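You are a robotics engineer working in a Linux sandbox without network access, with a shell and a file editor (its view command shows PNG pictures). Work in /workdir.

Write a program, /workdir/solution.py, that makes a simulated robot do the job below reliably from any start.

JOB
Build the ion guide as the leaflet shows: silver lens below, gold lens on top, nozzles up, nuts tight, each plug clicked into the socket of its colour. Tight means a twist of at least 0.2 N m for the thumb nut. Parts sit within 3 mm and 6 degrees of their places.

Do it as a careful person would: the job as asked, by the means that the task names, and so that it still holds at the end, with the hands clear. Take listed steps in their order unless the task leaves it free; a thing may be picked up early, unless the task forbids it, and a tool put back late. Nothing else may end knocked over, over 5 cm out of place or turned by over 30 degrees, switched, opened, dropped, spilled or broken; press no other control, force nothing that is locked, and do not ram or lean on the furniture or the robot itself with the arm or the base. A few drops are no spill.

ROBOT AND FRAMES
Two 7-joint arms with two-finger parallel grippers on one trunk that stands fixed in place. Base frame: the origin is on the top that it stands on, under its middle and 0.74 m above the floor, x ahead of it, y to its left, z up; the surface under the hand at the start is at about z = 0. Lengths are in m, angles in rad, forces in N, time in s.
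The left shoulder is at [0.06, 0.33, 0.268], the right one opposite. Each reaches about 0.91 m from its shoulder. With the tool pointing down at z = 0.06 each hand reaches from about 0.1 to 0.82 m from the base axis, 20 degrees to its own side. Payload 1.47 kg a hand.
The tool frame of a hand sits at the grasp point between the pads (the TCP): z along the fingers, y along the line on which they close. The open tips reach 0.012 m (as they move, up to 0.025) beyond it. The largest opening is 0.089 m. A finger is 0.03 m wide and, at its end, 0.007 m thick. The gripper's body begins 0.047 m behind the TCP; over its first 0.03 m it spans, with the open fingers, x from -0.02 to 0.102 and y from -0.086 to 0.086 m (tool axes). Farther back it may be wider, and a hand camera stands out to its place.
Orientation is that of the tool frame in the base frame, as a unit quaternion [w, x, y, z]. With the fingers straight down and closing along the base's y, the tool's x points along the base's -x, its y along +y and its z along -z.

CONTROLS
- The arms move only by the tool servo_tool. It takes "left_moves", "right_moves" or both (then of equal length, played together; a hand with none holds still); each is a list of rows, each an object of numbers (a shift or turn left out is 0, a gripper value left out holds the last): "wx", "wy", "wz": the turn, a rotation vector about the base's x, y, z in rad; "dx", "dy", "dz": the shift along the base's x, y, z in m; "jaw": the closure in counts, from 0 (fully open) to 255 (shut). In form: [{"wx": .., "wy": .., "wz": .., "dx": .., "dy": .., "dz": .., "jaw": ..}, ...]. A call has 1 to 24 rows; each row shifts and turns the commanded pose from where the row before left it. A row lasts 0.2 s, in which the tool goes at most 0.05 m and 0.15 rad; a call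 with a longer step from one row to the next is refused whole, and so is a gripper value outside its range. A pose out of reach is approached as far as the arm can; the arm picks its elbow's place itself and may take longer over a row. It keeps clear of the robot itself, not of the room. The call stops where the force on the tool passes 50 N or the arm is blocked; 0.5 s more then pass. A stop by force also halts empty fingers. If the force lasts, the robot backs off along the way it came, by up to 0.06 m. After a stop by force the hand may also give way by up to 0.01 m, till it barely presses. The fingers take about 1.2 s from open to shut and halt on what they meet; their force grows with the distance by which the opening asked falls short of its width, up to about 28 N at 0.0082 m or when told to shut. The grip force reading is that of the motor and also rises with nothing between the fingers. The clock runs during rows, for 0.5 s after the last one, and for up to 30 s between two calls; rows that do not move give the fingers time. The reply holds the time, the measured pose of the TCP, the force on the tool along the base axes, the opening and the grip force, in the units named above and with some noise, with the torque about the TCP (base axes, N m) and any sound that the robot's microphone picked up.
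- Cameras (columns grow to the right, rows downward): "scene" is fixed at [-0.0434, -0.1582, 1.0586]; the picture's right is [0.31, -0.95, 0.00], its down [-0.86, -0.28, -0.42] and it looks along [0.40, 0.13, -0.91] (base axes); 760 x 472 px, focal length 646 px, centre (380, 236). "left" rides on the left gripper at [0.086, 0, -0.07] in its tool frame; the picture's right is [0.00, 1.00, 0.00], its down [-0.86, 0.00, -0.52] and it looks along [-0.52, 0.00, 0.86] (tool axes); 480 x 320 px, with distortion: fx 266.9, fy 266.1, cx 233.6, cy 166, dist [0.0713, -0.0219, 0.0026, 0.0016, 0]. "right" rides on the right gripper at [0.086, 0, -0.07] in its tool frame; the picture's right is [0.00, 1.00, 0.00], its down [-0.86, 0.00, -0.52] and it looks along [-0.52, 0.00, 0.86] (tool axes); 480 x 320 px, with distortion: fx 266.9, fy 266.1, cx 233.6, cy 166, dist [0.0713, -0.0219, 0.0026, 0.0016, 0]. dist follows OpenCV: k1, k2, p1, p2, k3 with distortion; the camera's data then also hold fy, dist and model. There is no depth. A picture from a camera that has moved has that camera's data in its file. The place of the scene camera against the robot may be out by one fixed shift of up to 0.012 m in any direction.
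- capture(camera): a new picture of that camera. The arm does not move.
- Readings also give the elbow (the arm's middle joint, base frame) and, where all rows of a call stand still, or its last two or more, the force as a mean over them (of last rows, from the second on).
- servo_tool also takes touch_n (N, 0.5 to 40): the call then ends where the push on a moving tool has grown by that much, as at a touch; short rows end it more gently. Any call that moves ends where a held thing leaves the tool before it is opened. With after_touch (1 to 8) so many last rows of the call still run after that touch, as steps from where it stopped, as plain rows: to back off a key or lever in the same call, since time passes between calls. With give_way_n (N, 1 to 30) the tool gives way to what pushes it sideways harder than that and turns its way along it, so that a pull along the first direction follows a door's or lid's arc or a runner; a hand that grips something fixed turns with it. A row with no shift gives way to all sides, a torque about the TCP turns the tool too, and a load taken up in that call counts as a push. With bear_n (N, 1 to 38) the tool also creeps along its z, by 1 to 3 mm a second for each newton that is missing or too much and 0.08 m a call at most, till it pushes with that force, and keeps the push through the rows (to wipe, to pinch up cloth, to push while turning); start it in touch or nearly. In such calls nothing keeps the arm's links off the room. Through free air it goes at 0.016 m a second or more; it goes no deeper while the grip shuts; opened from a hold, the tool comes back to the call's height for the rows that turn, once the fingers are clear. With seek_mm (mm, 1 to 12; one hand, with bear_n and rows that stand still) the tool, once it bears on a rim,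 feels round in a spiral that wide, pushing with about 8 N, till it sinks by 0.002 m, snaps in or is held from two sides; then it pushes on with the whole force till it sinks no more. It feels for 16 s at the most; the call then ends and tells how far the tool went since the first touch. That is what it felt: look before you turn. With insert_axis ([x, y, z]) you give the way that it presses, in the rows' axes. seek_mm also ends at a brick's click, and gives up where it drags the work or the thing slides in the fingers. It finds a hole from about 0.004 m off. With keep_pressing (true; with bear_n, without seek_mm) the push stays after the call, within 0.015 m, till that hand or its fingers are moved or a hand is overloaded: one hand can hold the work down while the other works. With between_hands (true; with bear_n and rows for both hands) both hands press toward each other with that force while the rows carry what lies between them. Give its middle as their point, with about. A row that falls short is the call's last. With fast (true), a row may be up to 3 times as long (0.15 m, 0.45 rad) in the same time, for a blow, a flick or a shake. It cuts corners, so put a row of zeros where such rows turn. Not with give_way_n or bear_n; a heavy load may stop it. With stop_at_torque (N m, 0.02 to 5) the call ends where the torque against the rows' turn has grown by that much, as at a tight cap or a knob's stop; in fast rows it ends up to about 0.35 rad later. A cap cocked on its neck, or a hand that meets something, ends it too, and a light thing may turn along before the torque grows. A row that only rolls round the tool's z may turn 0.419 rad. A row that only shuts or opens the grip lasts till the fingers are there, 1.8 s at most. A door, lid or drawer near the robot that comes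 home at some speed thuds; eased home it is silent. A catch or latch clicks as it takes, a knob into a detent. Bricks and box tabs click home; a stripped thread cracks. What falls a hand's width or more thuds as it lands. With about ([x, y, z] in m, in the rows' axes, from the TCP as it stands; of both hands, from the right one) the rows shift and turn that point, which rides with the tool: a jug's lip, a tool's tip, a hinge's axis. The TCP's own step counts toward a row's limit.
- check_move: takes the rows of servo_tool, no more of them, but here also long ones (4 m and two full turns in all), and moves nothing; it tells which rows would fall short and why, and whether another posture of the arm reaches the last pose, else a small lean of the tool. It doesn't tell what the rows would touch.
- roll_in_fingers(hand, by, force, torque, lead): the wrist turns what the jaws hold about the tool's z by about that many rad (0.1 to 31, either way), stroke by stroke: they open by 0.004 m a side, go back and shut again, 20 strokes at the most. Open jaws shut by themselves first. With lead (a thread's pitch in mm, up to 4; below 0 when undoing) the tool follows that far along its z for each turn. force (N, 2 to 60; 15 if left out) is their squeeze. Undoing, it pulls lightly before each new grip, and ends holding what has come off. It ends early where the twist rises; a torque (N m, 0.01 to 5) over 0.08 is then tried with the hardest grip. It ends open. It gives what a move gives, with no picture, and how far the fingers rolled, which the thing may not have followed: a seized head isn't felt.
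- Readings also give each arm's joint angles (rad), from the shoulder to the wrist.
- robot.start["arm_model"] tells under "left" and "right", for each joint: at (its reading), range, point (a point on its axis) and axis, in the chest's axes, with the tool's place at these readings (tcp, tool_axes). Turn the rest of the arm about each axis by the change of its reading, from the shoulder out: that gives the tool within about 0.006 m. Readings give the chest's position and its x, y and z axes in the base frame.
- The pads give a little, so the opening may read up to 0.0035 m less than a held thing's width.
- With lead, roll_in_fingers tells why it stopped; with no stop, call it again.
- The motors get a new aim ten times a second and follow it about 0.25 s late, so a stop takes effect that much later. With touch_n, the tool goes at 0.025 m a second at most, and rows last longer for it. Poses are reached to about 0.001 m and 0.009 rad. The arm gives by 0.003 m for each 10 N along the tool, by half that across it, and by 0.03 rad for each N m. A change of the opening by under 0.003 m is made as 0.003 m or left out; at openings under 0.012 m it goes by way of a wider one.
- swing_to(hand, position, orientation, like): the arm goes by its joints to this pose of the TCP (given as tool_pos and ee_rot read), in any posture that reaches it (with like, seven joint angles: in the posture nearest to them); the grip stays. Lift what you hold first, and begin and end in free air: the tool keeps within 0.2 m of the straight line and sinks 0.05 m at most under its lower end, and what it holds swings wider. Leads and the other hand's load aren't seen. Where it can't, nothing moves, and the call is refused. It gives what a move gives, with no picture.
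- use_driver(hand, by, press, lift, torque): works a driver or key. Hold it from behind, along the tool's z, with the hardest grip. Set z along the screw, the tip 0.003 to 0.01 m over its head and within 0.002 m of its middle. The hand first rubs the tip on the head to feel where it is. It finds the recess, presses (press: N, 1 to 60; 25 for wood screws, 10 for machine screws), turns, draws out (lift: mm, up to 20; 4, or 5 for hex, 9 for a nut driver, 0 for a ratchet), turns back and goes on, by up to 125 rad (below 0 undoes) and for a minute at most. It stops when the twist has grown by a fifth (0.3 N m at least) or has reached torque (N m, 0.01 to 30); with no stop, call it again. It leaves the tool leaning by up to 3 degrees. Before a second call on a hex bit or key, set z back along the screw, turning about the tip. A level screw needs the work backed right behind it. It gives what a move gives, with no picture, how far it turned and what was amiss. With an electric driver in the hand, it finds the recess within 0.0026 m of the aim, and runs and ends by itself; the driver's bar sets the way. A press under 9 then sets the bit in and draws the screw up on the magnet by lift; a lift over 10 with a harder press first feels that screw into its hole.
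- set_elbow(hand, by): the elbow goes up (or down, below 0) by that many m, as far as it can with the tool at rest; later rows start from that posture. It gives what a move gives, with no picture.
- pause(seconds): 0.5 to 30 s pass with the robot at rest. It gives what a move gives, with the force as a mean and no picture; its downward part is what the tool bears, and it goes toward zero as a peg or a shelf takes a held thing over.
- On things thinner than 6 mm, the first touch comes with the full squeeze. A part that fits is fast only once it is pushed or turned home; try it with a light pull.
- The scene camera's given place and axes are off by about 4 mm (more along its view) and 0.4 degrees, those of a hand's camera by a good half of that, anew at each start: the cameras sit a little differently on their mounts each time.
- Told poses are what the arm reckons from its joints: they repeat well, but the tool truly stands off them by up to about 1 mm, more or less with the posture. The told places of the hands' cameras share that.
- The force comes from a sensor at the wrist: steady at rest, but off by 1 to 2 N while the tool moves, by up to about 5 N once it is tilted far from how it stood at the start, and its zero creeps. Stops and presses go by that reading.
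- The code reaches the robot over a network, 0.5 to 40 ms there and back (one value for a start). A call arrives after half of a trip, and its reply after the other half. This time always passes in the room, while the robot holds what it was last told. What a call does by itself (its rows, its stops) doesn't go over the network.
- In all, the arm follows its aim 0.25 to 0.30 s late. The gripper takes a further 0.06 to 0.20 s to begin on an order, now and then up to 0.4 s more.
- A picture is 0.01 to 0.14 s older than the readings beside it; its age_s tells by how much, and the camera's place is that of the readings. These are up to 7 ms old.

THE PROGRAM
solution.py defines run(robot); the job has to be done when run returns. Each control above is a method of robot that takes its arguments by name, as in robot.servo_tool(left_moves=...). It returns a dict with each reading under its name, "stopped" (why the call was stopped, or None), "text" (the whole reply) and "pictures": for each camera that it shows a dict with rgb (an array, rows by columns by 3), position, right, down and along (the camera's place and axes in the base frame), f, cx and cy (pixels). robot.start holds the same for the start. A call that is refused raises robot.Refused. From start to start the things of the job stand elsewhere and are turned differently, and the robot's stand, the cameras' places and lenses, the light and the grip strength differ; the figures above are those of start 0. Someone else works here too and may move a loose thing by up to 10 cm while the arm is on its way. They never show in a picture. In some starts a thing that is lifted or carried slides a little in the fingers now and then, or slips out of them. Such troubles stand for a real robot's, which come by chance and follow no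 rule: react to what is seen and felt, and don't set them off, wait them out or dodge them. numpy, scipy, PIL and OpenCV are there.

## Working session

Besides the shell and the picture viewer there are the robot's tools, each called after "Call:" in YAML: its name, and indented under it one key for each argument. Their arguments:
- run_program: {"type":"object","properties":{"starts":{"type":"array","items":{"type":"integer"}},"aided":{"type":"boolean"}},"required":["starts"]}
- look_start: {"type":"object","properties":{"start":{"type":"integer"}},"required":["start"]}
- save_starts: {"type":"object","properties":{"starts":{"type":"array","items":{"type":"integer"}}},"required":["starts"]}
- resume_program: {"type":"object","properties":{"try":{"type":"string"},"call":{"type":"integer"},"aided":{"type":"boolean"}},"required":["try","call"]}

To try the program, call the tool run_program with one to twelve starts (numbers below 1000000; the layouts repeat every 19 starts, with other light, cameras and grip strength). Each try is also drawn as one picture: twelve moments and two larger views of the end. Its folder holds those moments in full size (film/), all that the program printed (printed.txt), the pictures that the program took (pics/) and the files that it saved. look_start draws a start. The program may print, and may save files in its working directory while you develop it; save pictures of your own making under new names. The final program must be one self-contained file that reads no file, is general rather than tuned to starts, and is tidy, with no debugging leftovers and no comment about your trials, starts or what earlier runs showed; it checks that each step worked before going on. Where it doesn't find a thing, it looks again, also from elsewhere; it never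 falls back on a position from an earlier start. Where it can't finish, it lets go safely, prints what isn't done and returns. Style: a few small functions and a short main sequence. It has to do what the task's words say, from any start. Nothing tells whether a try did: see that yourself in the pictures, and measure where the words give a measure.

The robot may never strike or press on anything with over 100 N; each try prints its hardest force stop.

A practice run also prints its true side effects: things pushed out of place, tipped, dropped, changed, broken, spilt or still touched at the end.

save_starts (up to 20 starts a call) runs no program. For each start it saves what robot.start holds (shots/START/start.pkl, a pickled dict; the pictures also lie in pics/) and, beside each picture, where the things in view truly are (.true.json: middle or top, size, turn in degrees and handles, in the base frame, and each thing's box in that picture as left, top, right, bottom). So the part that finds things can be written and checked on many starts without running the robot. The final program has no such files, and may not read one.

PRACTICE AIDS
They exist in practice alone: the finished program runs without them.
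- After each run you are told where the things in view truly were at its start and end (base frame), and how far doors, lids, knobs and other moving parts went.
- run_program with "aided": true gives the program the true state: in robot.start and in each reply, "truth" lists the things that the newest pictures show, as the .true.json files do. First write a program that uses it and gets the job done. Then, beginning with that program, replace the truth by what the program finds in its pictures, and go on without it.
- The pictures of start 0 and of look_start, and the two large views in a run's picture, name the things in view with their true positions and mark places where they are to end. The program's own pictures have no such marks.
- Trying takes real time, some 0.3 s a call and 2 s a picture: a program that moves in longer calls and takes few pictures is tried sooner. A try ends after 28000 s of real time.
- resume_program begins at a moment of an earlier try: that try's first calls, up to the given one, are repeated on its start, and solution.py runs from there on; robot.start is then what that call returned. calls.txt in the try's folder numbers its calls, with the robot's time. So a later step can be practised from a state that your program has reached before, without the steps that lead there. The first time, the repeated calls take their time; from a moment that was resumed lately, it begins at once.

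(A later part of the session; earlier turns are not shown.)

```bash
cd /workdir && cat src/g_look.py src/h_skills.py
```

```text
# ---------------------------------------------------------------- looking

# Bearing, distance, tilt and turn of a hand for each picture of a look over the table.
LOOKOUTS = [(90, 0.24, 0.05, 0), (38, 0.38, 0.3, 0), (-5, 0.43, 0.45, 0), (-38, 0.47, 0.45, 0),
            (-35, 0.28, 0.1, 0), (-68, 0.22, 0, 0), (-55, 0.27, 0.2, 1.0), (20, 0.27, 0.05, 0)]

# How far a pose may be off before a fit: shifts along and turns about x, y and z.
ON_TABLE = (0.004, 0.004, 0.0003, 0.002, 0.002, 0.1)
ASKEW = (0.004, 0.004, 0.006, 0.15, 0.15, 0.1)
FROM_ASIDE = (0.004, 0.004, 0.001, 0.003, 0.003, 0.05)
ON_SEAT = (0.0004, 0.0004, 0.004, 0.01, 0.01, 0.01)
IN_FINGERS = (0.001, 0.0002, 0.001, 0.003, 0.015, 0.003)
SLID_IN_FINGERS = (0.003, 0.0002, 0.005, 0.003, 0.1, 0.003)
NUDGES = [(0, 0), (0.004, 0), (-0.004, 0), (0, 0.004), (0, -0.004)]


def measure(bench, thing, guess, views, doubt=ON_TABLE):
    """A thing's pose as the views show it, and how well its edges and its paint agree with them (0 to 1)."""
    with thing.supposed_at(guess):
        views = [view.behind(bench.bodies(thing)[1:]) for view in views]
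    pose, share = refine(thing.shape, guess, views, doubt)
    return pose, share * paint_share(thing.kind, pose, views)


def best_fit(bench, thing, guess, views):
    """Like measure, but tries a part with unlike ends both ways round, and one that has strayed also askew."""
    fits = [measure(bench, thing, guess, views)]
    if thing.kind in PLUGS or thing.kind == "nut" and thing.strayed:
        pivot = shift(*thing.shape.solids[1, :3] if abs(guess[2, 2]) < 0.7 else thing.shape.middle)
        fits.append(measure(bench, thing, guess @ pivot @ UPSIDE_DOWN @ inverse(pivot), views))
    pose, quality = max(fits, key=lambda fit: fit[1])
    if thing.strayed and thing.kind in HOLDS and len(views) > 1 and quality > 0.05:
        askew, askew_quality = measure(bench, thing, pose, views, ASKEW)
        if askew_quality > quality + 0.08:
            return askew, askew_quality
    return pose, quality


def measure_held(arm, views):
    """Corrects where the held part sits in the fingers, in which it may have slid."""
    part = arm.load
    pads = shift(*apply(arm.as_taken, [0, 0, HOLDS[part.kind].height]))
    rest = inverse(pads) @ arm.as_taken

    def fit(doubt, slide=0.0):
        start = shift(*slide * arm.pose[2, :3]) @ pads
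        v, share = align(part.shape, views, lambda w, view: inverse(view.mount) @ start @ twist(w) @ rest,
                         doubt, reaches=(10, 5, 2.5, 1.5))
        return share - 0.15 * (doubt is SLID_IN_FINGERS), start @ twist(v) @ rest

    fits = [fit(IN_FINGERS), fit(SLID_IN_FINGERS), fit(SLID_IN_FINGERS, -0.006)]
    share, part.offset = max(fits, key=lambda fit: fit[0])
    if share < 0.15:
        raise Setback(f"the {part.kind} does not sit in the fingers as it should")
    return share


def survey(bench, arm, turn):
    views = []
    for bearing, radius, tilt, own_turn in LOOKOUTS:
        with contextlib.suppress(Blocked):
            bench.travel(arm, arm.lookout(bearing, radius, tilt, own_turn + turn))
            views.append(arm.look())
    if arm.tint is None:
        arm.tint = table_tint(views)
        for view in views:
            view.balance(arm.tint)
    return views


def best_views(views, thing, pose):
    points = apply(pose, thing.shape.skin[::5])
    merits = [view.sees(points).mean() / length(view.camera[:3, 3] - points.mean(0)) for view in views]
    return [views[i] for i in np.argsort(merits)[-3:]]


def guesses(bench, thing, views):
    """Poses in which a thing may be, as (how likely, pose)."""
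    bodies, rests = bench.bodies(thing), RESTS[thing.kind]
    anywhere = thing.strayed and thing.kind in HOLDS
    for (rest, z, angles), ledge in itertools.product(rests, LEDGES) if anywhere else [(rests[0], 0)]:
        rest = shift(z=ledge) @ rest, z + ledge, angles
        for score, pose in candidates(thing.kind, rest, views, bodies[1:], 3 + len(bench.all(thing.kind))):
            middle = apply(pose, thing.shape.middle)
            taken = any(length(middle - apply(place, shape.middle)) < 0.015 for shape, place in bodies
                        if shape.radius < 2 * thing.shape.radius)
            gap = clearance(thing.shape, pose, bodies)
            if thing.kind not in HOLDS or not taken and gap > -0.006 and (gap < 0.006 or not ledge):
                yield score, pose
    if anywhere and thing.bound_for is not None:
        for rise in np.arange(0, STUD_TOP - thing.bound_for[2, 3], 0.006) if thing.kind in ON_STUDS else (0, 0.004):
            yield 0.5, shift(z=rise) @ thing.bound_for
    if anywhere and thing.kind == "rod":
        for slot in bench.free_slots(thing):
            yield from ((0.5, pose) for pose in [slot, *(slot @ spin(angle) @ LEANING_IN_BORE for angle in turns(20))])


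def locate(bench, thing, views):
    """Finds a thing in the views, unless they show that it has stayed where it was."""
    def fit(score, guess):
        pose, quality = best_fit(bench, thing, guess, best_views(views, thing, guess))
        misses = sum(length((pose - missed)[:3, 3]) < 0.01 for missed in thing.missed_at)
        return np.sqrt(score * quality) * 0.8 ** min(misses, 3), pose

    least = 0.15 if thing.lost else max(0.25, fit(1.0, thing.pose)[0])
    if least < 0.45:
        merit, pose = max((fit(*guess) for guess in guesses(bench, thing, views)), key=lambda f: f[0], default=(0, 0))
        if merit > least:
            thing.put(level_across(pose) if thing.kind in HOLDS and HOLDS[thing.kind].symmetry > 2 else pose)


def level_across(pose):
    """The pose of a round part, turned about its axis until its y is level."""
    return pose @ spin(np.arctan2(pose[2, 1], pose[2, 0]))


def search(bench, views, wanted):
    """Looks over the table, from new places each time, until the wanted things are found."""
    for turn in (None, 0.0, 0.7, -0.7):
        for arm in bench.arms:
            if turn is not None and not arm.load:
                views += survey(bench, arm, turn)
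        for thing in wanted if views else ():
            locate(bench, thing, views)
        if not any(thing.lost for thing in wanted):
            return
    raise Failure("not found: " + ", ".join(thing.kind for thing in wanted if thing.lost))


def calibrate(bench, arm):
    """Finds how a hand's camera truly sits, from pictures of the flange taken all round."""
    flange, views = bench.flange, []
    toward = flange.pose[:2, 3] - arm.pivots[0, :2]
    middle = [*(arm.pivots[0, :2] + toward * np.clip(length(toward), 0.28, 0.52) / length(toward)), 0.23]
    facing = np.arctan2(toward[1], toward[0]) + np.pi
    bench.travel(arm, shift(z=0.06) @ pointing(middle, facing - 2.36))
    for turn, aside, tilt in ((-2.36, 0, 0), (-0.79, 0, 0), (0, -0.06, 0), (0, 0, -0.4), (0, 0, 0.4),
                              (0.79, 0, 0), (1.57, 0.06, 0), (2.36, 0, 0)):
        arm.move(pointing(middle, facing + turn) @ shift(0, aside, -0.05 * tilt) @ pitch(tilt) @ shift(0.12 * tilt))
        views.append(arm.look())
    arm.move(shift(z=0.06) @ arm.aim)
    v, share = align(flange.shape, views,
                     lambda w, view: inverse(view.camera @ twist(w[:6])) @ shift(*w[6:9]) @ flange.pose @ spin(w[9]),
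                     [0.0025, 0.0025, 0.005, 0.004, 0.004, 0.004, 0.005, 0.005, 0.0002, 0.05], (10, 6, 4, 2.5, 1.5, 1.5))
    if share < 0.5:
        raise Missing(flange)
    arm.mount[:], arm.calibrated = arm.mount @ twist(v[:6]), True
    flange.put(shift(*v[6:9]) @ flange.pose @ spin(v[9]))


def get_to_know(bench):
    """Finds the flange, calibrates the cameras on it and finds everything else."""
    views = []
    search(bench, views, bench.things[:2])
    for arm in reversed(bench.arms):
        if not arm.calibrated:
            calibrate(bench, arm)
    search(bench, views, bench.things)
    return True


# ---------------------------------------------------------------- handling

# Where to try an entry (mm along and across the camera's line of sight, along which it judges least well).
HOPS = sorted(itertools.product(range(-4, 5), (0, 0.9, -0.9, 1.8, -1.8)), key=lambda hop: hop[0] ** 2 + 3 * hop[1] ** 2)[:25]
PIN_LENGTH, BORE_LENGTH = 0.009, 0.012
THREAD_PITCH, NUT_TORQUE, NUT_HOME = 0.001, 0.35, 0.160


def come_over(bench, way):
    arm, bench.last_way = way.arm, way
    bench.travel(arm, way.route[0], way.joints)
    if not arm.load:
        arm.set_jaws(way.opening)
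    if not arm.could_go(*way.route[2:], *way.route[3::-1]):
        raise Blocked(f"the {arm.side} arm can't get down there")
    arm.way = way


def back_out(arm):
    """Leaves the work by the route on which the hand came."""
    if arm.way:
        route = arm.way.route
        if is_upright(route):
            arm.move(shift(z=max(route[0, 2, 3] - arm.aim[2, 3], 0)) @ arm.aim)
        else:
            nearest = length(route[:, :3, 3] - arm.aim[:3, 3]).argmin()
            arm.move(*route[:max(nearest, 1)][::-1])
        arm.way = None


def reach_round(bench, part, way):
    """Puts the open fingers round a part, after a close look at it."""
    arm, (corner, hover) = way.arm, way.route[2:4]
    come_over(bench, way)
    arm.go(corner, hover)
    views = [arm.look()]
    pose, quality = max((best_fit(bench, part, shift(*nudge) @ way.pose, views) for nudge in NUDGES), key=lambda f: f[1])
    if quality < 0.3:
        raise Missing(part)
    part.put(pose, part.carrier)
    if length(turn_between(pose, way.pose)) > 0.3:
        raise Setback(f"the {part.kind} lies otherwise than it seemed")
    tool = pose @ way.grip.pose
    arm.go(shift(*(hover - way.tool)[:3, 3] / 2) @ tool)
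    if not arm.move(tool, touch_n=7) and not arm.is_at(tool):
        raise Setback(f"something is in the way of the {part.kind}")


def pick(bench, part, way):
    arm = way.arm
    reach_round(bench, part, way)
    arm.set_jaws(0)
    if abs(arm.opening - way.grip.width) > 0.003:
        raise Missing(part)
    arm.as_taken = inverse(way.grip.pose)
    arm.as_taken[[0, 2], 3] = (inverse(arm.pose) @ part.pose)[[0, 2], 3]
    arm.load, arm.grip, part.carrier, part.offset = part, way.grip, arm, arm.as_taken
    back_out(arm)


def release(arm, pose, carrier=None):
    """Lets go of the held part, which then has a given pose, and backs out."""
    part, arm.load = arm.load, None
    part.put(pose, carrier)
    arm.set_jaws(arm.opening + RELEASE_OPENING)
    back_out(arm)


def set_down(bench, way):
    """Sets the held part on the table or into the rack."""
    arm, in_rack = way.arm, way.arm.load.kind == "rod" and way.pose[2, 2] > 0.9
    come_over(bench, way)
    arm.go(shift(z=HOVER) @ way.tool)
    if in_rack:
        feel_in(bench, arm, bench.rack, shift(z=BORE_LENGTH) @ inverse(bench.rack.pose) @ way.pose)
    arm.lower(arm.aim[2, 3] - way.tool[2, 3] + 0.002, 6)
    release(arm, way.pose)


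def remeasure(bench, thing, views, held=None):
    """Measures the flange, the rack or a mounted part anew; what stands on the table is taken to stand level."""
    views, guess = [view.behind([(held.shape, view.tool @ held.offset)] if held else []) for view in views], thing.pose
    if not thing.carrier:
        guess = shift(*guess[:2, 3]) @ spin(np.arctan2(guess[1, 0], guess[0, 0]))
    pose, quality = measure(bench, thing, guess, views, FROM_ASIDE)
    if quality < 0.2:
        raise Missing(thing)
    thing.put(pose, thing.carrier)


def sight(bench, arm, over):
    """Measures the flange and the held part from both sides of a pose over the studs."""
    views = []
    for side in (-0.04, 0.04):
        arm.go(over @ shift(y=side))
        views.append(arm.look())
    measure_held(arm, views)
    remeasure(bench, bench.flange, views, arm.load)
    arm.go(over)


def aside(tool, hop):
    across = tool[:3, 1]
    return shift(*0.001 * (hop[0] * np.cross(across, [0, 0, 1]) + hop[1] * across)) @ tool


def feel_in(bench, arm, anchor, entry):
    """Lowers the held part into its entry, a pose on the anchor; where it meets a rim, it tries a little aside."""
    part = arm.load

    def hover(height):
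        return shift(z=height) @ anchor.pose @ entry @ inverse(part.offset)

    arm.go(hover(0.008))
    for count, hop in enumerate(HOPS):
        if count % 8 == 0:
            views = [arm.look()]
            measure_held(arm, views)
            if part.kind == "rod":
                remeasure(bench, anchor, views, part)
        arm.go(aside(hover(0.004), hop))
        if arm.lower(0.010, 6, speed=0.01) > 0.008:
            return
        arm.go(shift(z=0.005) @ arm.aim)
    raise Setback(f"the {part.kind} does not go in")


def lead_down(arm, bottom):
    """Leads the held part down its studs or its hole until the tool is at a height; eases it past what it meets."""
    line = arm.aim
    for count, hop in enumerate(HOPS[:7]):
        if count:
            arm.go(aside(shift(z=arm.aim[2, 3] + 0.003 - line[2, 3]) @ line, hop))
        arm.lower(arm.aim[2, 3] - bottom + 0.002, 10)
        if arm.pose[2, 3] < bottom + 0.003:
            return
    raise Setback(f"the {arm.load.kind} does not go down")


def click_in(arm, bottom):
    for force in (28, 38):
        arm.lower(arm.aim[2, 3] - bottom + 0.014, force, speed=0.01)
        if any("snap" in sound or "click" in sound for sound in arm.sounds):
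            return
    raise Setback(f"the {arm.load.kind} does not click in")


def inspect(bench, arm, part, leeway):
    """Looks at a part that was just mounted, slantwise from above; tells how much higher it sits than it should."""
    across = arm.aim[:3, 1]
    arm.move(pointing([*part.pose[:2, 3], TRAVEL_HEIGHT], np.arctan2(-across[0], across[1])) @ shift(0.06))
    views = [arm.look()]
    remeasure(bench, bench.flange, views)
    pose, quality = measure(bench, part, part.pose, views, ON_SEAT)
    if quality < 0.2 or abs(pose[2, 3] - part.pose[2, 3]) > leeway:
        raise Missing(part)
    return pose[2, 3] - part.pose[2, 3]


def mount(bench, way, anchor):
    """Brings the held part to its seat, as far down as the hand has room, and lets go."""
    arm, part = way.arm, way.arm.load
    seat, height = inverse(anchor.pose) @ way.pose, way.pose[2, 3]
    seated, part.bound_for = way.pose @ way.grip.pose, way.pose
    come_over(bench, way)
    sight(bench, arm, shift(z=STUD_TOP + 0.02 - height) @ seated)
    arm.sounds.clear()
    feel_in(bench, arm, anchor, shift(z=STUD_TOP - height if part.kind in ON_STUDS else PIN_LENGTH) @ seat)
    bottom = (anchor.pose @ seat @ inverse(part.offset) + way.tool - seated)[2, 3]
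    (click_in if part.kind in PLUGS else lead_down)(arm, bottom)
    release(arm, anchor.pose @ seat, anchor)
    if part.kind not in PLUGS:
        inspect(bench, arm, part, 0.005)
    part.mounted = True


def screw(bench, nut, height):
    """Screws a nut down to a height over the flange's foot; tells whether it came tight before that."""
    way = cheapest(takings(bench, nut, [next(grips(nut))]))
    if not way:
        raise Setback("a nut can't be reached")
    arm, tight = way.arm, False
    reach_round(bench, nut, way)
    for _ in range(6):
        angle = (nut.offset[2, 3] - height) / THREAD_PITCH * 2 * np.pi
        if tight or angle < 1:
            break
        reply = arm.command("roll_in_fingers", hand=arm.side, by=min(angle, 20), lead=1000 * THREAD_PITCH, torque=NUT_TORQUE)
        nut.offset = shift(z=-THREAD_PITCH * reply.get("fingers rolled", 0) / (2 * np.pi)) @ nut.offset
        arm.aim, tight = arm.pose, "twist" in arm.stopped
    back_out(arm)
    if (lag := inspect(bench, arm, nut, 0.009)) > 0.004:
        nut.offset = shift(z=lag) @ nut.offset
    return tight and nut.offset[2, 3] < NUT_HOME + 0.003


def tighten(bench):
    """Runs both nuts down and tightens them by turns: one alone would tip the upper yoke over on the rods."""
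    nuts = bench.all("nut", mounted=True)
    for _ in range(6):
        height = min(max(nut.offset[2, 3] for nut in nuts) - 0.0013, NUT_HOME + 0.0005)
        if all([screw(bench, nut, min(height, nut.offset[2, 3] - 0.0005)) for nut in nuts]):
            return True
    raise Failure("the nuts do not come tight")
```

```bash
cd /workdir && cat src/i_main.py dev/hooks.py dev/x_near.py dev/lib.py dev/ev.py
```

```text
# ---------------------------------------------------------------- the job

def at(x, y, z):
    return shift(x / 1000, y / 1000, z / 1000)


# The leaflet's steps: a part, the thing that takes it, and its seat on that thing (mm).
STEPS = [
    ("red plug", "flange", at(-SOCKET_X, SOCKET_Y, 19)), ("blue plug", "flange", at(SOCKET_X, SOCKET_Y, 19)),
    ("silver lens", "flange", at(0, 0, 18)),
    *(("spacer", "flange", at(x, 0, 22)) for x in (-STUD_X, STUD_X)),
    ("yoke", "flange", at(0, 0, 34)),
    *(("rod", "yoke", at(x, y, 1)) for x, y in ROD_HOLES),
    ("yoke", "flange", at(0, 0, 134)),
    *(("spacer", "flange", at(x, 0, 144)) for x in (-STUD_X, STUD_X)),
    ("gold lens", "flange", at(0, 0, 156)),
    *(("nut", "flange", at(x, 0, 166)) for x in (-STUD_X, STUD_X)),
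]
ATTEMPTS = 40


def fetch(bench, kind, seat):
    """Picks up a part of a kind, if possible so that it can go straight to its seat; gives the arm that holds it."""
    parts = [part for part in bench.all(kind) if part.strayed] or bench.all(kind)
    for plan, part in itertools.product((taking_for_seat, taking_for_detour), parts):
        if way := plan(bench, part, seat):
            pick(bench, part, way)
            return way.arm
    if not parts[0].strayed:
        raise Missing(parts[0])
    bench.start_afresh(f"no {kind} can be reached")


def install(bench, kind, anchor_kind, seat):
    """Moves a part of a kind to its seat, or to where it is better to take; tells whether the seat is filled."""
    anchor = bench.all(anchor_kind, mounted=anchor_kind != "flange")[0]
    goal = anchor.pose @ seat
    for part in bench.all(kind):
        if kind not in PLUGS and length((part.pose - goal)[:3, 3]) < 0.004 and part.carrier not in bench.arms:
            part.put(goal, anchor)
            part.mounted = True
            return True
    arm = next((arm for arm in bench.arms if arm.load), None) or fetch(bench, kind, goal)
    holding = bench, arm, arm.load, arm.grip
    direct = way_to_seat(*holding, goal)
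    if not direct or bench.regrip:
        if way := cheapest(ways_aside(*holding, goal)) or cheapest(ways_aside(*holding, None)):
            set_down(bench, way)
            return False
    if not direct:
        bench.start_afresh(f"there is no place for the {kind}")
    mount(bench, direct, anchor)
    return True


def recover(bench, setback):
    """Gets the hands clear, notes what not to try again, and looks for what has gone astray."""
    missing = isinstance(setback, Missing)
    bench.regrip = type(setback) is Setback and any(arm.load for arm in bench.arms)
    if bench.last_way and not (missing and setback.thing.lost):
        bench.dead_ends.append(bench.last_way)
    bench.last_way = None
    if missing:
        (bench.flange if setback.thing.mounted else setback.thing).lose()
    for arm in bench.arms:
        if arm.way and not arm.load and arm.opening < arm.way.opening - 0.003:
            arm.set_jaws(arm.way.opening)
        back_out(arm)
    loose = [thing for thing in bench.things if not thing.mounted and thing.carrier not in bench.arms]
    if any(thing.strayed and thing.lost for thing in loose):
        search(bench, [], loose)


def persist(bench, task, *arguments):
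    """Works at a task until it tells that it is done."""
    setback = None
    bench.dead_ends.clear()
    for _ in range(ATTEMPTS):
        try:
            bench.regrip = False
            if setback:
                recover(bench, setback)
            if task(bench, *arguments):
                return
            setback = None
        except Setback as error:
            setback = error
    raise Failure(str(setback or "too many attempts"))


def put_away(bench, arm):
    """Sets the held part on a free spot, if need be just as it is held."""
    bench.dead_ends.clear()
    for way in itertools.islice(ways_aside(bench, arm, arm.load, arm.grip, None), 4):
        with contextlib.suppress(Blocked):
            return set_down(bench, way)
        back_out(arm)
    spot = next(spot for spot in free_spots(bench, arm.load) if spot[2, 2] < 0.9 or arm.load.kind != "rod")
    over = shift(*(spot - arm.load.pose)[:2, 3]) @ arm.aim
    arm.move(over)
    arm.lower(over[2, 3], 6)
    release(arm, arm.load.pose)
    arm.move(over)


def leave_off(bench):
    """Sets down what is still held and takes the hands clear."""
    for arm in sorted(bench.arms, key=lambda arm: not arm.way and not arm.load):
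        for _ in range(3):
            with contextlib.suppress(Setback):
                back_out(arm)
                if arm.load:
                    put_away(bench, arm)
                arm.swing(arm.parking)
                break


def run(robot):
    bench = Bench(robot)
    for arm in bench.arms:
        arm.move(shift(z=0.34 - arm.aim[2, 3]) @ arm.aim)
    try:
        persist(bench, get_to_know)
        for step in STEPS:
            persist(bench, install, *step)
        persist(bench, tighten)
    except Failure as failure:
        loose = [thing.kind for thing in bench.things if thing.kind in HOLDS and not thing.mounted]
        print(f"Not finished: {failure}. Not mounted: {', '.join(loose) or 'nothing'}. The nuts are not both tight.")
    leave_off(bench)
# ---- dev hooks
import pickle, time, os, traceback, re
np.set_printoptions(precision=4, suppress=True, linewidth=200)
LOG = open('log.txt', 'w'); STATE = {'n': 0, 'clock': 0, 'truth': [], 'caps': 0}
TN = {'guide flange':'flange','entrance lens':'silver lens','exit lens':'gold lens','rod yoke':'yoke','lens spacer':'spacer','pole rod':'rod','thumb nut':'nut','red shorting plug':'red plug','blue shorting plug':'blue plug','plug stand':'stand','rod stand':'rack','ion guide leaflet':'leaflet','lens rest':'tray'}
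def log(*a): print('%d %.0f' % (STATE['n'], STATE['clock']), *a, file=LOG, flush=True)
class Spy:
    def __init__(s, robot): s._r = robot; s.start = robot.start; s.Refused = robot.Refused
    def __getattr__(s, name):
        f = getattr(s._r, name)
        def call(**k):
            STATE['n'] += 1
            try: r = f(**k)
            except s._r.Refused as e:
                log('   REFUSED', name, str(e)[:200]); raise
            STATE['clock'] = r.get('clock', STATE['clock'])
            if name == 'check_move':
                if 'fall short' in r['text']: log('   CHECK', r['text'][:200])
                return r
            if name == 'capture': STATE['truth'] = r.get('truth', []); STATE['caps'] += 1; return r
            h = k.get('hand') or ('left' if 'left_moves' in k else 'right' if 'right_moves' in k else None)
            if h:
                rows = k.get(h + '_moves', []); o = {a: b for a, b in k.items() if 'moves' not in a and a not in ('hand', 'position', 'orientation', 'like')}
                d = np.array([[x.get(c, 0) for c in ('dx', 'dy', 'dz')] for x in rows]).sum(0) * 1000 if rows else ''
                extra = {a: b for a, b in r.items() if not a.startswith(('left_', 'right_', 'chest')) and a not in ('text', 'pictures', 'clock', 'stopped', 'truth') and 'allow a turn' not in a and 'head pan' not in a}
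                log('   .', name[:5], h[0], np.round(d, 1) if rows else '', rows[0].get('jaw', '') if rows else '', o or '', '->', np.round(np.array(r[h + '_tool_pos']) * 1000, 1), 'F', r[h + '_contact_force'], 'Tz', r[h + '_ft_torque'][2], 'w', r[h + '_opening'], re.sub(r'stopped in row \d+ \(\w+ hand\): ', 'STOP ', r['stopped'] or '').replace('the force on the tool changed by as much as was asked', 'touch').split(';')[0][:90], extra or '')
            return r
        return call
def truth_of(kind, pose):
    c = apply(pose, SHAPES[kind].middle); T = [t for t in STATE['truth'] if TN.get(t['name']) == kind]
    if not T: return ''
    t = min(T, key=lambda t: length(c - t['centre']))
    return 'err %s tilt %s yaw %s' % (np.round((c - t['centre']) * 1000, 1), t['tilt'], t['yaw'])
def wrapf(name, before=None, after=None):
    f = globals()[name]
    def g(*a, **k):
        t0 = time.process_time(); m = before(*a, **k) if before else None
        r = f(*a, **k)
        if after: after(r, m, time.process_time() - t0, *a, **k)
        return r
    globals()[name] = g
def rv(a, b): return np.round(turn_between(a, b), 3)
wrapf('measure', None, lambda r, m, t, bench, thing, guess, *a, **k: STATE.get('quiet') or log('  measure', thing.kind, 'q %.2f' % r[1], 'moved', np.round((r[0] - guess)[:3, 3] * 1000, 1), rv(guess, r[0]), truth_of(thing.kind, r[0]), ))
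def held_log(r, m, t, arm, v):
    part = arm.load; m = arm.as_taken
    log('  held', part.kind, 'q %.2f' % r, 'moved', np.round((apply(part.offset, part.shape.middle) - apply(m, part.shape.middle)) * 1000, 1), rv(m, part.offset), truth_of(part.kind, part.pose))
wrapf('measure_held', None, held_log)
def fit_log(r, m, t, bench, thing, guess, views):
    STATE['quiet'] = m
    if not m and np.allclose(guess, bench.last_way.pose): rec('measure', thing, guess, views, bench, args=()); STATE['fits'] = []
    if not m:
        STATE['fits'].append(r)
        if len(STATE['fits']) == len(NUDGES):
            p, q = max(STATE['fits'], key=lambda f: f[1]); g = bench.last_way.pose
            log('  measure', thing.kind, 'q %.2f' % q, 'moved', np.round((p - g)[:3, 3] * 1000, 1), rv(g, p), truth_of(thing.kind, p))
wrapf('best_fit', lambda *a: (STATE.get('quiet'), STATE.update(quiet=1))[0], fit_log)
def located(r, m, t, bench, thing, views):
    STATE.update(quiet=0)
    if thing.lost or thing.strayed or not np.allclose(m, thing.pose) and m[2, 3] > -1: log(' LOCATE', thing.kind, '%.1fs' % t, np.round(apply(thing.pose, thing.shape.middle), 3), 'axis', np.round(thing.pose[:3, 2], 2), truth_of(thing.kind, thing.pose))
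wrapf('locate', lambda bench, thing, views: (STATE.update(quiet=1), thing.pose)[1], located)
def desc(w): return '%s c%.1f w%.0f tilt %.2f at %s J%s' % (w.arm.side, w.cost, w.opening * 1000, np.arctan2(w.tool[2, 0], -w.tool[2, 2]), np.round(w.tool[:3, 3], 3), np.round(w.joints, 1))
wrapf('reach_round', lambda bench, part, way: log('PICK', part.kind, desc(way)))
for nm in ('set_down', 'mount'): wrapf(nm, lambda bench, way, *a, nm=nm: log(nm.upper(), way.arm.load.kind, desc(way)))
def flatten(bench):
    objs = [*bench.arms, *bench.things]; ix = lambda o: None if o is None else [o is x for x in objs].index(True)
    return dict(arms=[{k: v for k, v in vars(a).items() if k not in ('robot', 'load', 'grip', 'way')} for a in bench.arms],
                things=[(t.kind, t.offset, ix(t.carrier), t.mounted, t.strayed) for t in bench.things], n=STATE['n'])
def unflatten(d, robot):
    bench = Bench.__new__(Bench); bench.arms = []; bench.dead_ends = []; bench.last_way = None; bench.regrip = False
    for v in d['arms']:
        a = Arm.__new__(Arm); vars(a).update(v); a.robot = robot; a.load = a.grip = a.way = a.as_taken = None; bench.arms.append(a)
    bench.things = [Thing(k, o) for k, o, *_ in d['things']]; objs = [*bench.arms, *bench.things]
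    for t, (k, o, c, m, l) in zip(bench.things, d['things']): t.carrier = None if c is None else objs[c]; t.mounted = m; t.strayed = l is True
    bench.flange, bench.rack = bench.all('flange')[0], bench.all('rack')[0]
    return bench
def begin(bench, task, *a):
    STATE['step'] = STATE.get('step', -2) + 1
    log('STEP', STATE['step'], task.__name__, a[0] if a and isinstance(a[0], str) else ''); pickle.dump(dict(flatten(bench), step=STATE['step']), open('state_%02d_%04d.pkl' % (max(STATE['step'], 0), STATE['n']), 'wb'))
wrapf('persist', begin)
wrapf('calibrate', lambda b, arm: arm.mount.copy(), lambda r, m, t, b, arm: log('CAL', arm.side, np.round((inverse(m) @ arm.mount)[:3, 3] * 1000, 1), rv(m, arm.mount), truth_of('flange', b.flange.pose)))
REC = {'views': {}, 'calls': []}
_look = Arm.look
def look(self):
    v = _look(self); v.n = STATE['caps']
    REC['views'][v.n] = dict(call=STATE['n'], side=self.side, tool=v.tool, mount=self.mount, opening=self.opening, tint=self.tint, truth=STATE['truth'])
    return v
Arm.look = look
def rec(name, thing, pose, views, bench=None, **k):
    REC['calls'].append(dict(name=name, n=STATE['n'], kind=thing.kind, pose=pose, offset=thing.offset.copy(), views=[v.n for v in views], bound_for=thing.bound_for, strayed=thing.strayed,
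        things=bench and [(t.kind, t.pose if t.carrier not in bench.arms else None, t.offset, t is thing, t.mounted) for t in bench.things], **k))
wrapf('measure', lambda bench, thing, guess, views, *a, **k: STATE.get('quiet') or rec('measure', thing, guess, views, bench, args=a))
wrapf('measure_held', lambda arm, views: rec('held', arm.load, arm.load.pose, views, as_taken=arm.as_taken))
wrapf('locate', lambda bench, thing, views: thing.strayed and thing.lost and rec('locate', thing, thing.pose, views, bench))
wrapf('recover', lambda b, e: log('RECOVER', repr(e)))
real_run = run
def run(robot):
    try: real_run(Spy(robot))
    except Exception as e:
        log(traceback.format_exc()); print('FAILED', repr(e)[:100])
    log('END'); pickle.dump(REC, open('rec.pkl', 'wb'))
def clear_away(bench, part):
    if hemmed_in(part.pose) < 0.05 and part.carrier not in bench.arms: return True
    seat = bench.flange.pose @ at(45, 0, 144 if part.kind == 'spacer' else 166)
    arm = next((arm for arm in bench.arms if arm.load), None)
    if not arm:
        t0 = time.process_time()
        way = taking_for_seat(bench, part, seat) or taking_for_detour(bench, part, seat)
        log('planned', time.process_time() - t0)
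        if not way: bench.start_afresh('no way')
        pick(bench, part, way); arm = way.arm
    set_down(bench, cheapest(ways_aside(bench, arm, part, arm.grip, None)))
def real_run(robot):
    bench = Bench(robot)
    for arm in bench.arms: arm.move(shift(z=0.34 - arm.aim[2, 3]) @ arm.aim)
    persist(bench, get_to_know)
    for part in bench.all('spacer') + bench.all('nut'):
        if hemmed_in(part.pose) > 0.075:
            try: persist(bench, clear_away, part)
            except Failure as e: log('FAILURE', e); print('failure', part.kind)
    leave_off(bench)
ATTEMPTS = 12
import sys,glob,json,pickle,time
sys.path.insert(0,'/workdir/dev')
from build import build
exec(compile(build(out='/tmp/sol_lib.py'),'/tmp/sol_lib.py','exec'))
from cam import load
from mont import mont
np.set_printoptions(precision=4,suppress=True,linewidth=170)
def draw(view,bodies,scale=3,crop=None,col=(255,0,255),self_only=False):
    im=cv2.resize(view.rgb.astype(np.uint8),None,fx=scale,fy=scale,interpolation=cv2.INTER_CUBIC)
    allp=[]
    for sh,po in bodies:
        _,px,_=view.outline(sh,po); allp.append(px)
        for u in px: cv2.circle(im,tuple(np.round((u+.5)*scale-.5).astype(int)),1 if scale>2 else 0,col,-1)
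    if crop:
        px=np.vstack(allp); c=((px.min(0)+px.max(0))/2*scale).astype(int) if len(px) else np.array([240,160])*scale
        im=cv2.getRectSubPix(im,crop,tuple(map(float,c)))
    return im
def tpose(t,z=None):
    p=shift(t['centre'][0],t['centre'][1],t['foot_top_z'][0] if z is None else z)@spin(np.radians(t['yaw']))
    if 'plug' in t['name'] and 'stand' not in t['name']:
        p=shift(*t['centre'])@spin(np.radians(t['yaw']))@pitch(-np.pi/2)@shift(0,0,-0.0165)
    return p
NAMES={'guide flange':'flange','entrance lens':'silver lens','exit lens':'gold lens','rod yoke':'yoke','lens spacer':'spacer','pole rod':'rod','thumb nut':'nut','red shorting plug':'red plug','blue shorting plug':'blue plug','plug stand':'stand','rod stand':'rack','ion guide leaflet':'leaflet','lens rest':'tray'}
def survey(i):
    return pickle.load(open(glob.glob('/workdir/runs/01[12]_start%d/survey.pkl'%(19+i))[0],'rb'))
MOUNT = shift(0.0857, 0, -0.0705) @ pitch(-0.5432) @ spin(np.pi / 2)
FLAT=[.005,.005,.002,.01,.01,.1]

def hview(pic,opening=.089,corr=np.eye(4)):
    tool=camera_pose(pic)@inverse(MOUNT); return View(pic,tool,MOUNT@corr,[(fingers(round(opening*1000)),tool)])

def sviews(i):
    pics,truth=survey(i); V=[]
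    for h in('left','right'):
        W=[hview(p[3]) for p in pics if p[0]==h]
        for v in W: v.blockers.append((ROBOT_FEET,np.eye(4))); v.hand=h
        t=table_tint(W)
        for v in W: v.balance(t)
        V+=W
    return V,truth
class Run:
    def __init__(s,d):
        s.d=d if d.startswith('/') else '/workdir/runs/'+d; s.R=pickle.load(open(s.d+'/rec.pkl','rb')); s.F=[f for f in sorted(glob.glob(s.d+'/pics/*.png'),key=lambda f:int(f.split('/')[-1].split('_')[0])) if '/000_' not in f]
        s.calls=s.R['calls']
    def view(s,n):
        r=s.R['views'][n]; v=View(load(s.F[n-1]),r['tool'],r['mount'],[(ROBOT_FEET,UPRIGHT),(fingers(round(1000*r['opening'])),r['tool'])]); v.truth=r['truth']; v.side=r['side']
        if r['tint'] is not None: v.balance(r['tint'])
        return v
    def views(s,c): return [s.view(n) for n in c['views']]
    def at(s,n,name=None): return [c for c in s.calls if c['n']==n and name in(None,c['name'])]
import sys,re,itertools
# ev.py runs/X... : one line per step with the setbacks
for d in sys.argv[1:]:
    print('==',d); steps=[]
    for l in open(d+'/log.txt'):
        w=l.split()
        if ' STEP ' in l: steps.append([' '.join(w[3:4]+w[5:] or w[3:])+'@'+w[0]])
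        elif 'RECOVER' in l: steps[-1].append(re.sub(r"the |is not where it should be|[\"']|Setback|hand |arm ",'',l.split('RECOVER')[1].strip()).replace(' )',')'))
        elif 'left the tool' in l: steps[-1].append('SLIP@'+w[0])
        elif 'SET_DOWN' in l: steps[-1].append('down')
        elif 'Error' in l: steps[-1].append(l.strip()[:80])
        elif 'STOP' in l and 'touch' not in l: steps[-1].append('STOP@'+w[0]+l.split('STOP')[1][:30].strip())
    for s in steps:
        if len(s)>1: print(' ',' '.join(k+('x%d'%n if n>1 else '') for k,n in ((k,len(list(g))) for k,g in itertools.groupby(s)))[:420])
```

```bash
cd /workdir && cat src/c_vision.py
```

```text
# ---------------------------------------------------------------- pictures

def camera_pose(picture):
    axes = np.c_[picture["right"], picture["down"], picture["along"]]
    return frame(Rotation.from_matrix(axes).as_matrix(), picture["position"])


class View:
    """One picture, with the tool's pose, the camera's pose on it and the bodies (shape, pose) that may hide things."""

    def __init__(self, picture, tool, mount, blockers):
        self.tool, self.mount, self.blockers = tool, mount, blockers
        self.focal = np.array([picture["f"], picture.get("fy", picture["f"])])
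        self.centre = np.array([picture["cx"], picture["cy"]])
        self.distortion = np.array(picture.get("dist", np.zeros(5)), float)
        self.rgb = np.asarray(picture["rgb"], np.float32)
        self.size = np.array(self.rgb.shape[1::-1])
        self.smooth = cv2.GaussianBlur(self.rgb, (0, 0), 0.6)
        logs = np.log(self.smooth + 4)
        self.tones = np.dstack([logs.mean(-1), logs[..., 0] - logs[..., 1], logs[..., 1] - logs[..., 2]])

    @property
    def camera(self):
        return self.tool @ self.mount

    def balance(self, tint):
        """Makes the tones relative to the table's, whose tint in this camera is given."""
        self.tones -= tint
        bare = length(self.tones[..., 1:]) < 0.03
        if bare.any():
            self.tones[..., 0] -= np.percentile(self.tones[..., 0][bare], 60)

    def behind(self, bodies):
        view = copy.copy(self)
        view.blockers = [*self.blockers, *bodies]
        return view

    def painted(self, paint):
        return cv2.inRange(self.tones, *np.array(PAINTS[paint])).astype(np.float32) / 255

    def project(self, points):
        """The pixels of points given in the camera's frame."""
        x, y = np.moveaxis(points[..., :2] / np.maximum(points[..., 2:], 1e-3), -1, 0)
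        k1, k2, p1, p2 = self.distortion[:4]
        r = np.minimum(x * x + y * y, 1.5)
        g = 1 + r * (k1 + r * k2)
        bent = [x * g + 2 * p1 * x * y + p2 * (r + 2 * x * x), y * g + p1 * (r + 2 * y * y) + 2 * p2 * x * y]
        return np.stack(bent, -1) * self.focal + self.centre

    def pixels(self, points):
        return self.project(apply(inverse(self.camera), points))

    def sees(self, points, bodies=()):
        pixels = self.pixels(points)
        seen = ((pixels > 4) & (pixels < self.size - 5)).all(-1)
        for shape, pose in [*self.blockers, *bodies]:
            back = inverse(pose)
            seen[seen] = ~shape.hides(apply(back, self.camera[:3, 3]), apply(back, points[seen]))
        return seen

    def outline(self, shape, pose):
        """The edge points of a shape that are in view, their pixels and the edges' normals in the picture."""
        points, tangents = shape.edges(apply(inverse(pose), self.camera[:3, 3]))
        seen = self.sees(apply(pose, points), [(shape, pose)])
        points, tangents = points[seen], tangents[seen]
        pixels = self.pixels(apply(pose, points))
        run = self.pixels(apply(pose, points + 1e-4 * tangents)) - pixels
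        return points, pixels, run[:, ::-1] * [1, -1] / (length(run)[:, None] + 1e-12)

    def match(self, shape, pose, reach):
        """Looks across each edge of a shape, by up to reach pixels, for the edge in the picture."""
        points, pixels, normals = self.outline(shape, pose)
        if not len(points):
            return points, pixels, normals, np.zeros(0)
        steps = np.arange(-reach - 1, reach + 1.1, 0.5)
        lines = pixels[:, None] + steps[:, None] * normals[:, None]
        profile = sample(self.smooth, lines, cv2.INTER_CUBIC)
        slope, steps = length(profile[:, 2:] - profile[:, :-2]), steps[1:-1]
        before, here, after = slope[:, :-2], slope[:, 1:-1], slope[:, 2:]
        merit = np.where((here >= before) & (here > after), np.sqrt(here) / (1 + (steps[1:-1] / reach) ** 2), 0)
        pick = np.arange(len(points)), merit.argmax(1)
        before, here, after = before[pick], here[pick], after[pick]
        offset = steps[1:-1][pick[1]] + 0.25 * (before - after) / np.minimum(before - 2 * here + after, -1e-6)
        strength = np.where(merit[pick] > 0, np.clip((here - 4) / 12, 0, 1), 0)
        return points, pixels + np.clip(offset, -reach, reach)[:, None] * normals, normals, strength


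def sample(image, pixels, mode=cv2.INTER_LINEAR):
    return cv2.remap(image, np.asarray(pixels, np.float32), None, mode, borderMode=cv2.BORDER_REPLICATE)


def align(shape, views, seen_from, doubt, reaches=(6, 3, 1.5, 1.5)):
    """Fits a shape's edges to pictures. seen_from(v, view) is the shape's pose in a view's camera for the
    parameters v, and doubt tells how far each may be from zero. Gives v and the share of edges found."""
    v, doubt = np.zeros(len(doubt)), np.array(doubt)
    trust = len(views) * shape.radius / 0.0008  # neighbouring edge points err alike, so a small thing tells little
    for reach in reaches:
        matches = [view.match(shape, view.camera @ seen_from(v, view), reach) for view in views]
        strength = np.concatenate([m[3] for m in matches])

        def misses(w):
            return np.concatenate([((view.project(apply(seen_from(w, view), points)) - pixels) * normals).sum(1)
                                   for view, (points, pixels, normals, _) in zip(views, matches)])

        slopes = np.stack([misses(v + 1e-5 * e) - misses(v) for e in np.eye(len(v))], 1) / 1e-5
        for _ in range(4):
            miss = misses(v)
            weighted = slopes.T * strength * trust / max(len(miss), 12) / (1 + (2 * miss / reach) ** 2) ** 2
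            v = v - np.linalg.solve(weighted @ slopes + np.diag(doubt ** -2.0), weighted @ miss + v / doubt ** 2)
    return v, (strength * (np.abs(misses(v)) < 0.8)).sum() / max(len(strength), 12)


def refine(shape, pose, views, doubt):
    """The fitted pose of a shape; doubt is given for shifts along and turns about the base's axes."""
    about = shift(*apply(pose, shape.middle))
    rest = inverse(about) @ pose
    v, share = align(shape, views, lambda w, view: inverse(view.camera) @ about @ twist(w) @ rest, doubt)
    return about @ twist(v) @ rest, share


def paint_share(kind, pose, views):
    """How much of a thing's paint shows where it should."""
    share = 1.0
    for paint, (spots, weight) in COLOURS[kind].items():
        points = apply(pose, spots)
        hits = np.concatenate([sample(v.painted(paint), v.pixels(points)[None])[0][v.sees(points)] for v in views])
        share *= 1 - weight + weight * (hits.sum() + 1) / (len(hits) + 1)
    return share


def table_tint(views):
    """The tones of the bare table in one camera's pictures."""
    points = grid(np.arange(0.12, 0.43, 0.02), np.arange(-0.5, 0.51, 0.02), 0).reshape(-1, 3)
    return np.median(np.vstack([sample(v.tones, v.pixels(points)[None])[0][v.sees(points)] for v in views]), 0)


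def grid(xs, ys, z):
    return np.stack(np.broadcast_arrays(xs[None], ys[:, None], float(z)), -1)


# ---------------------------------------------------------------- finding things from above

TABLE_TOP, BACK_OF_TABLE = np.array([[-0.10, -0.68], [0.68, 0.68]]), np.array([[0.36, -0.6], [0.64, 0.6]])


def ground_maps(views, region, z, cell, paints, bodies):
    """Maps of a region of the level plane z, averaged over the views: edge directions, then each paint."""
    step = round(0.012 / cell)
    xs, ys = (np.arange(low + (step - 1) / 2 * cell, high, step * cell) for low, high in region.T)
    points = grid(xs, ys, z)
    total = np.zeros((step * len(ys), step * len(xs), 3 + len(paints)), np.float32)
    for view in views:
        seen = view.sees(points.reshape(-1, 3), bodies).reshape(points.shape[:2])
        if not seen.any():
            continue
        x, y, w, h = cv2.boundingRect(cv2.dilate(seen.astype(np.uint8), None))
        size, window = (step * w, step * h), np.s_[y:y + h, x:x + w]
        pixels = np.clip(view.pixels(points[window]), -500, 1500).astype(np.float32)
        flat = cv2.resize(sample(view.smooth, cv2.resize(pixels, None, fx=2 * step, fy=2 * step)), size)
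        gx, gy = (cv2.Sobel(flat, -1, *order, scale=1 / 8) for order in ((1, 0), (0, 1)))
        xx, yy, xy = (cv2.transform(v, np.ones((1, 3))) for v in (gx * gx, gy * gy, gx * gy))
        layers = [np.ones_like(xx), (xx - yy) / (xx + yy + 50), 2 * xy / (xx + yy + 50)]
        layers += [sample(view.painted(paint), cv2.resize(pixels, size)) for paint in paints]
        weight = cv2.resize(seen[window].astype(np.float32), size) ** 2
        total[step * y:step * (y + h), step * x:step * (x + w)] += np.dstack(layers) * weight[..., None]
    return np.moveaxis(total[..., 1:] / np.maximum(total[..., :1], 0.9), -1, 0)


def overlap(spectrum, points, values, cell):
    """For every place on a map, the mean product of the map and a pattern of points put there."""
    pattern = np.zeros(spectrum.shape, np.complex64)
    column, row = np.round(points[:, :2] / cell).astype(int).T
    np.add.at(pattern, (row, column), values / len(points))
    return np.maximum(fft.ifft2(spectrum * fft.fft2(pattern).conj()).real, 0)


def score_map(kind, rest, views, region, bodies):
    """How well a thing's outline and colours fit at each place of a region, at its best turn there."""
    pose, z, angles = rest
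    shape = SHAPES[kind]
    cell = 0.0015 if shape.radius < 0.03 else 0.003
    along, across, *paints = ground_maps(views, region, z, cell, COLOURS[kind], bodies)
    size = [fft.next_fast_len(n + int(shape.radius / cell)) for n in along.shape]
    edges, *paints = (fft.fft2(layer, size) for layer in [along + 1j * across, *paints])
    points, tangents = shape.edges(apply(inverse(pose), [0, 0, 10]))
    points, tangents = apply(pose, points), tangents @ pose[:3, :3].T
    keep = (points[:, 2] > z - 0.001) & (points[:, 2] < z + 0.011) & (np.abs(tangents[:, 2]) < 0.9)
    direction = np.arctan2(tangents[keep, 1], tangents[keep, 0])
    best, best_angle = np.zeros((2, *size), np.float32)
    for angle in angles:
        score = overlap(edges, apply(spin(angle), points[keep]), -np.exp(2j * (direction + angle)), cell)
        for paint, (spots, weight) in zip(paints, COLOURS[kind].values()):
            score *= 1 - weight + weight * overlap(paint, apply(spin(angle) @ pose, spots), 1.0, cell)
        best_angle[score > best] = angle
        np.maximum(best, score, out=best)
    return best[:along.shape[0], :along.shape[1]], best_angle, cell


def candidates(kind, rest, views, bodies, most):
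    """The likeliest poses of a thing that rests in a certain way, as (score, pose)."""
    region = BACK_OF_TABLE if kind == "leaflet" else TABLE_TOP
    scores, angles, cell = score_map(kind, rest, views, region, bodies)
    rows, columns = np.indices(scores.shape)
    for _ in range(most):
        row, column = np.unravel_index(scores.argmax(), scores.shape)
        place = region[0] + cell * np.array([column, row])
        yield float(scores[row, column]), shift(*place) @ spin(angles[row, column]) @ rest[0]
        scores[np.hypot(rows - row, columns - column) * cell < min(0.8 * SHAPES[kind].radius, 0.04)] = 0
```

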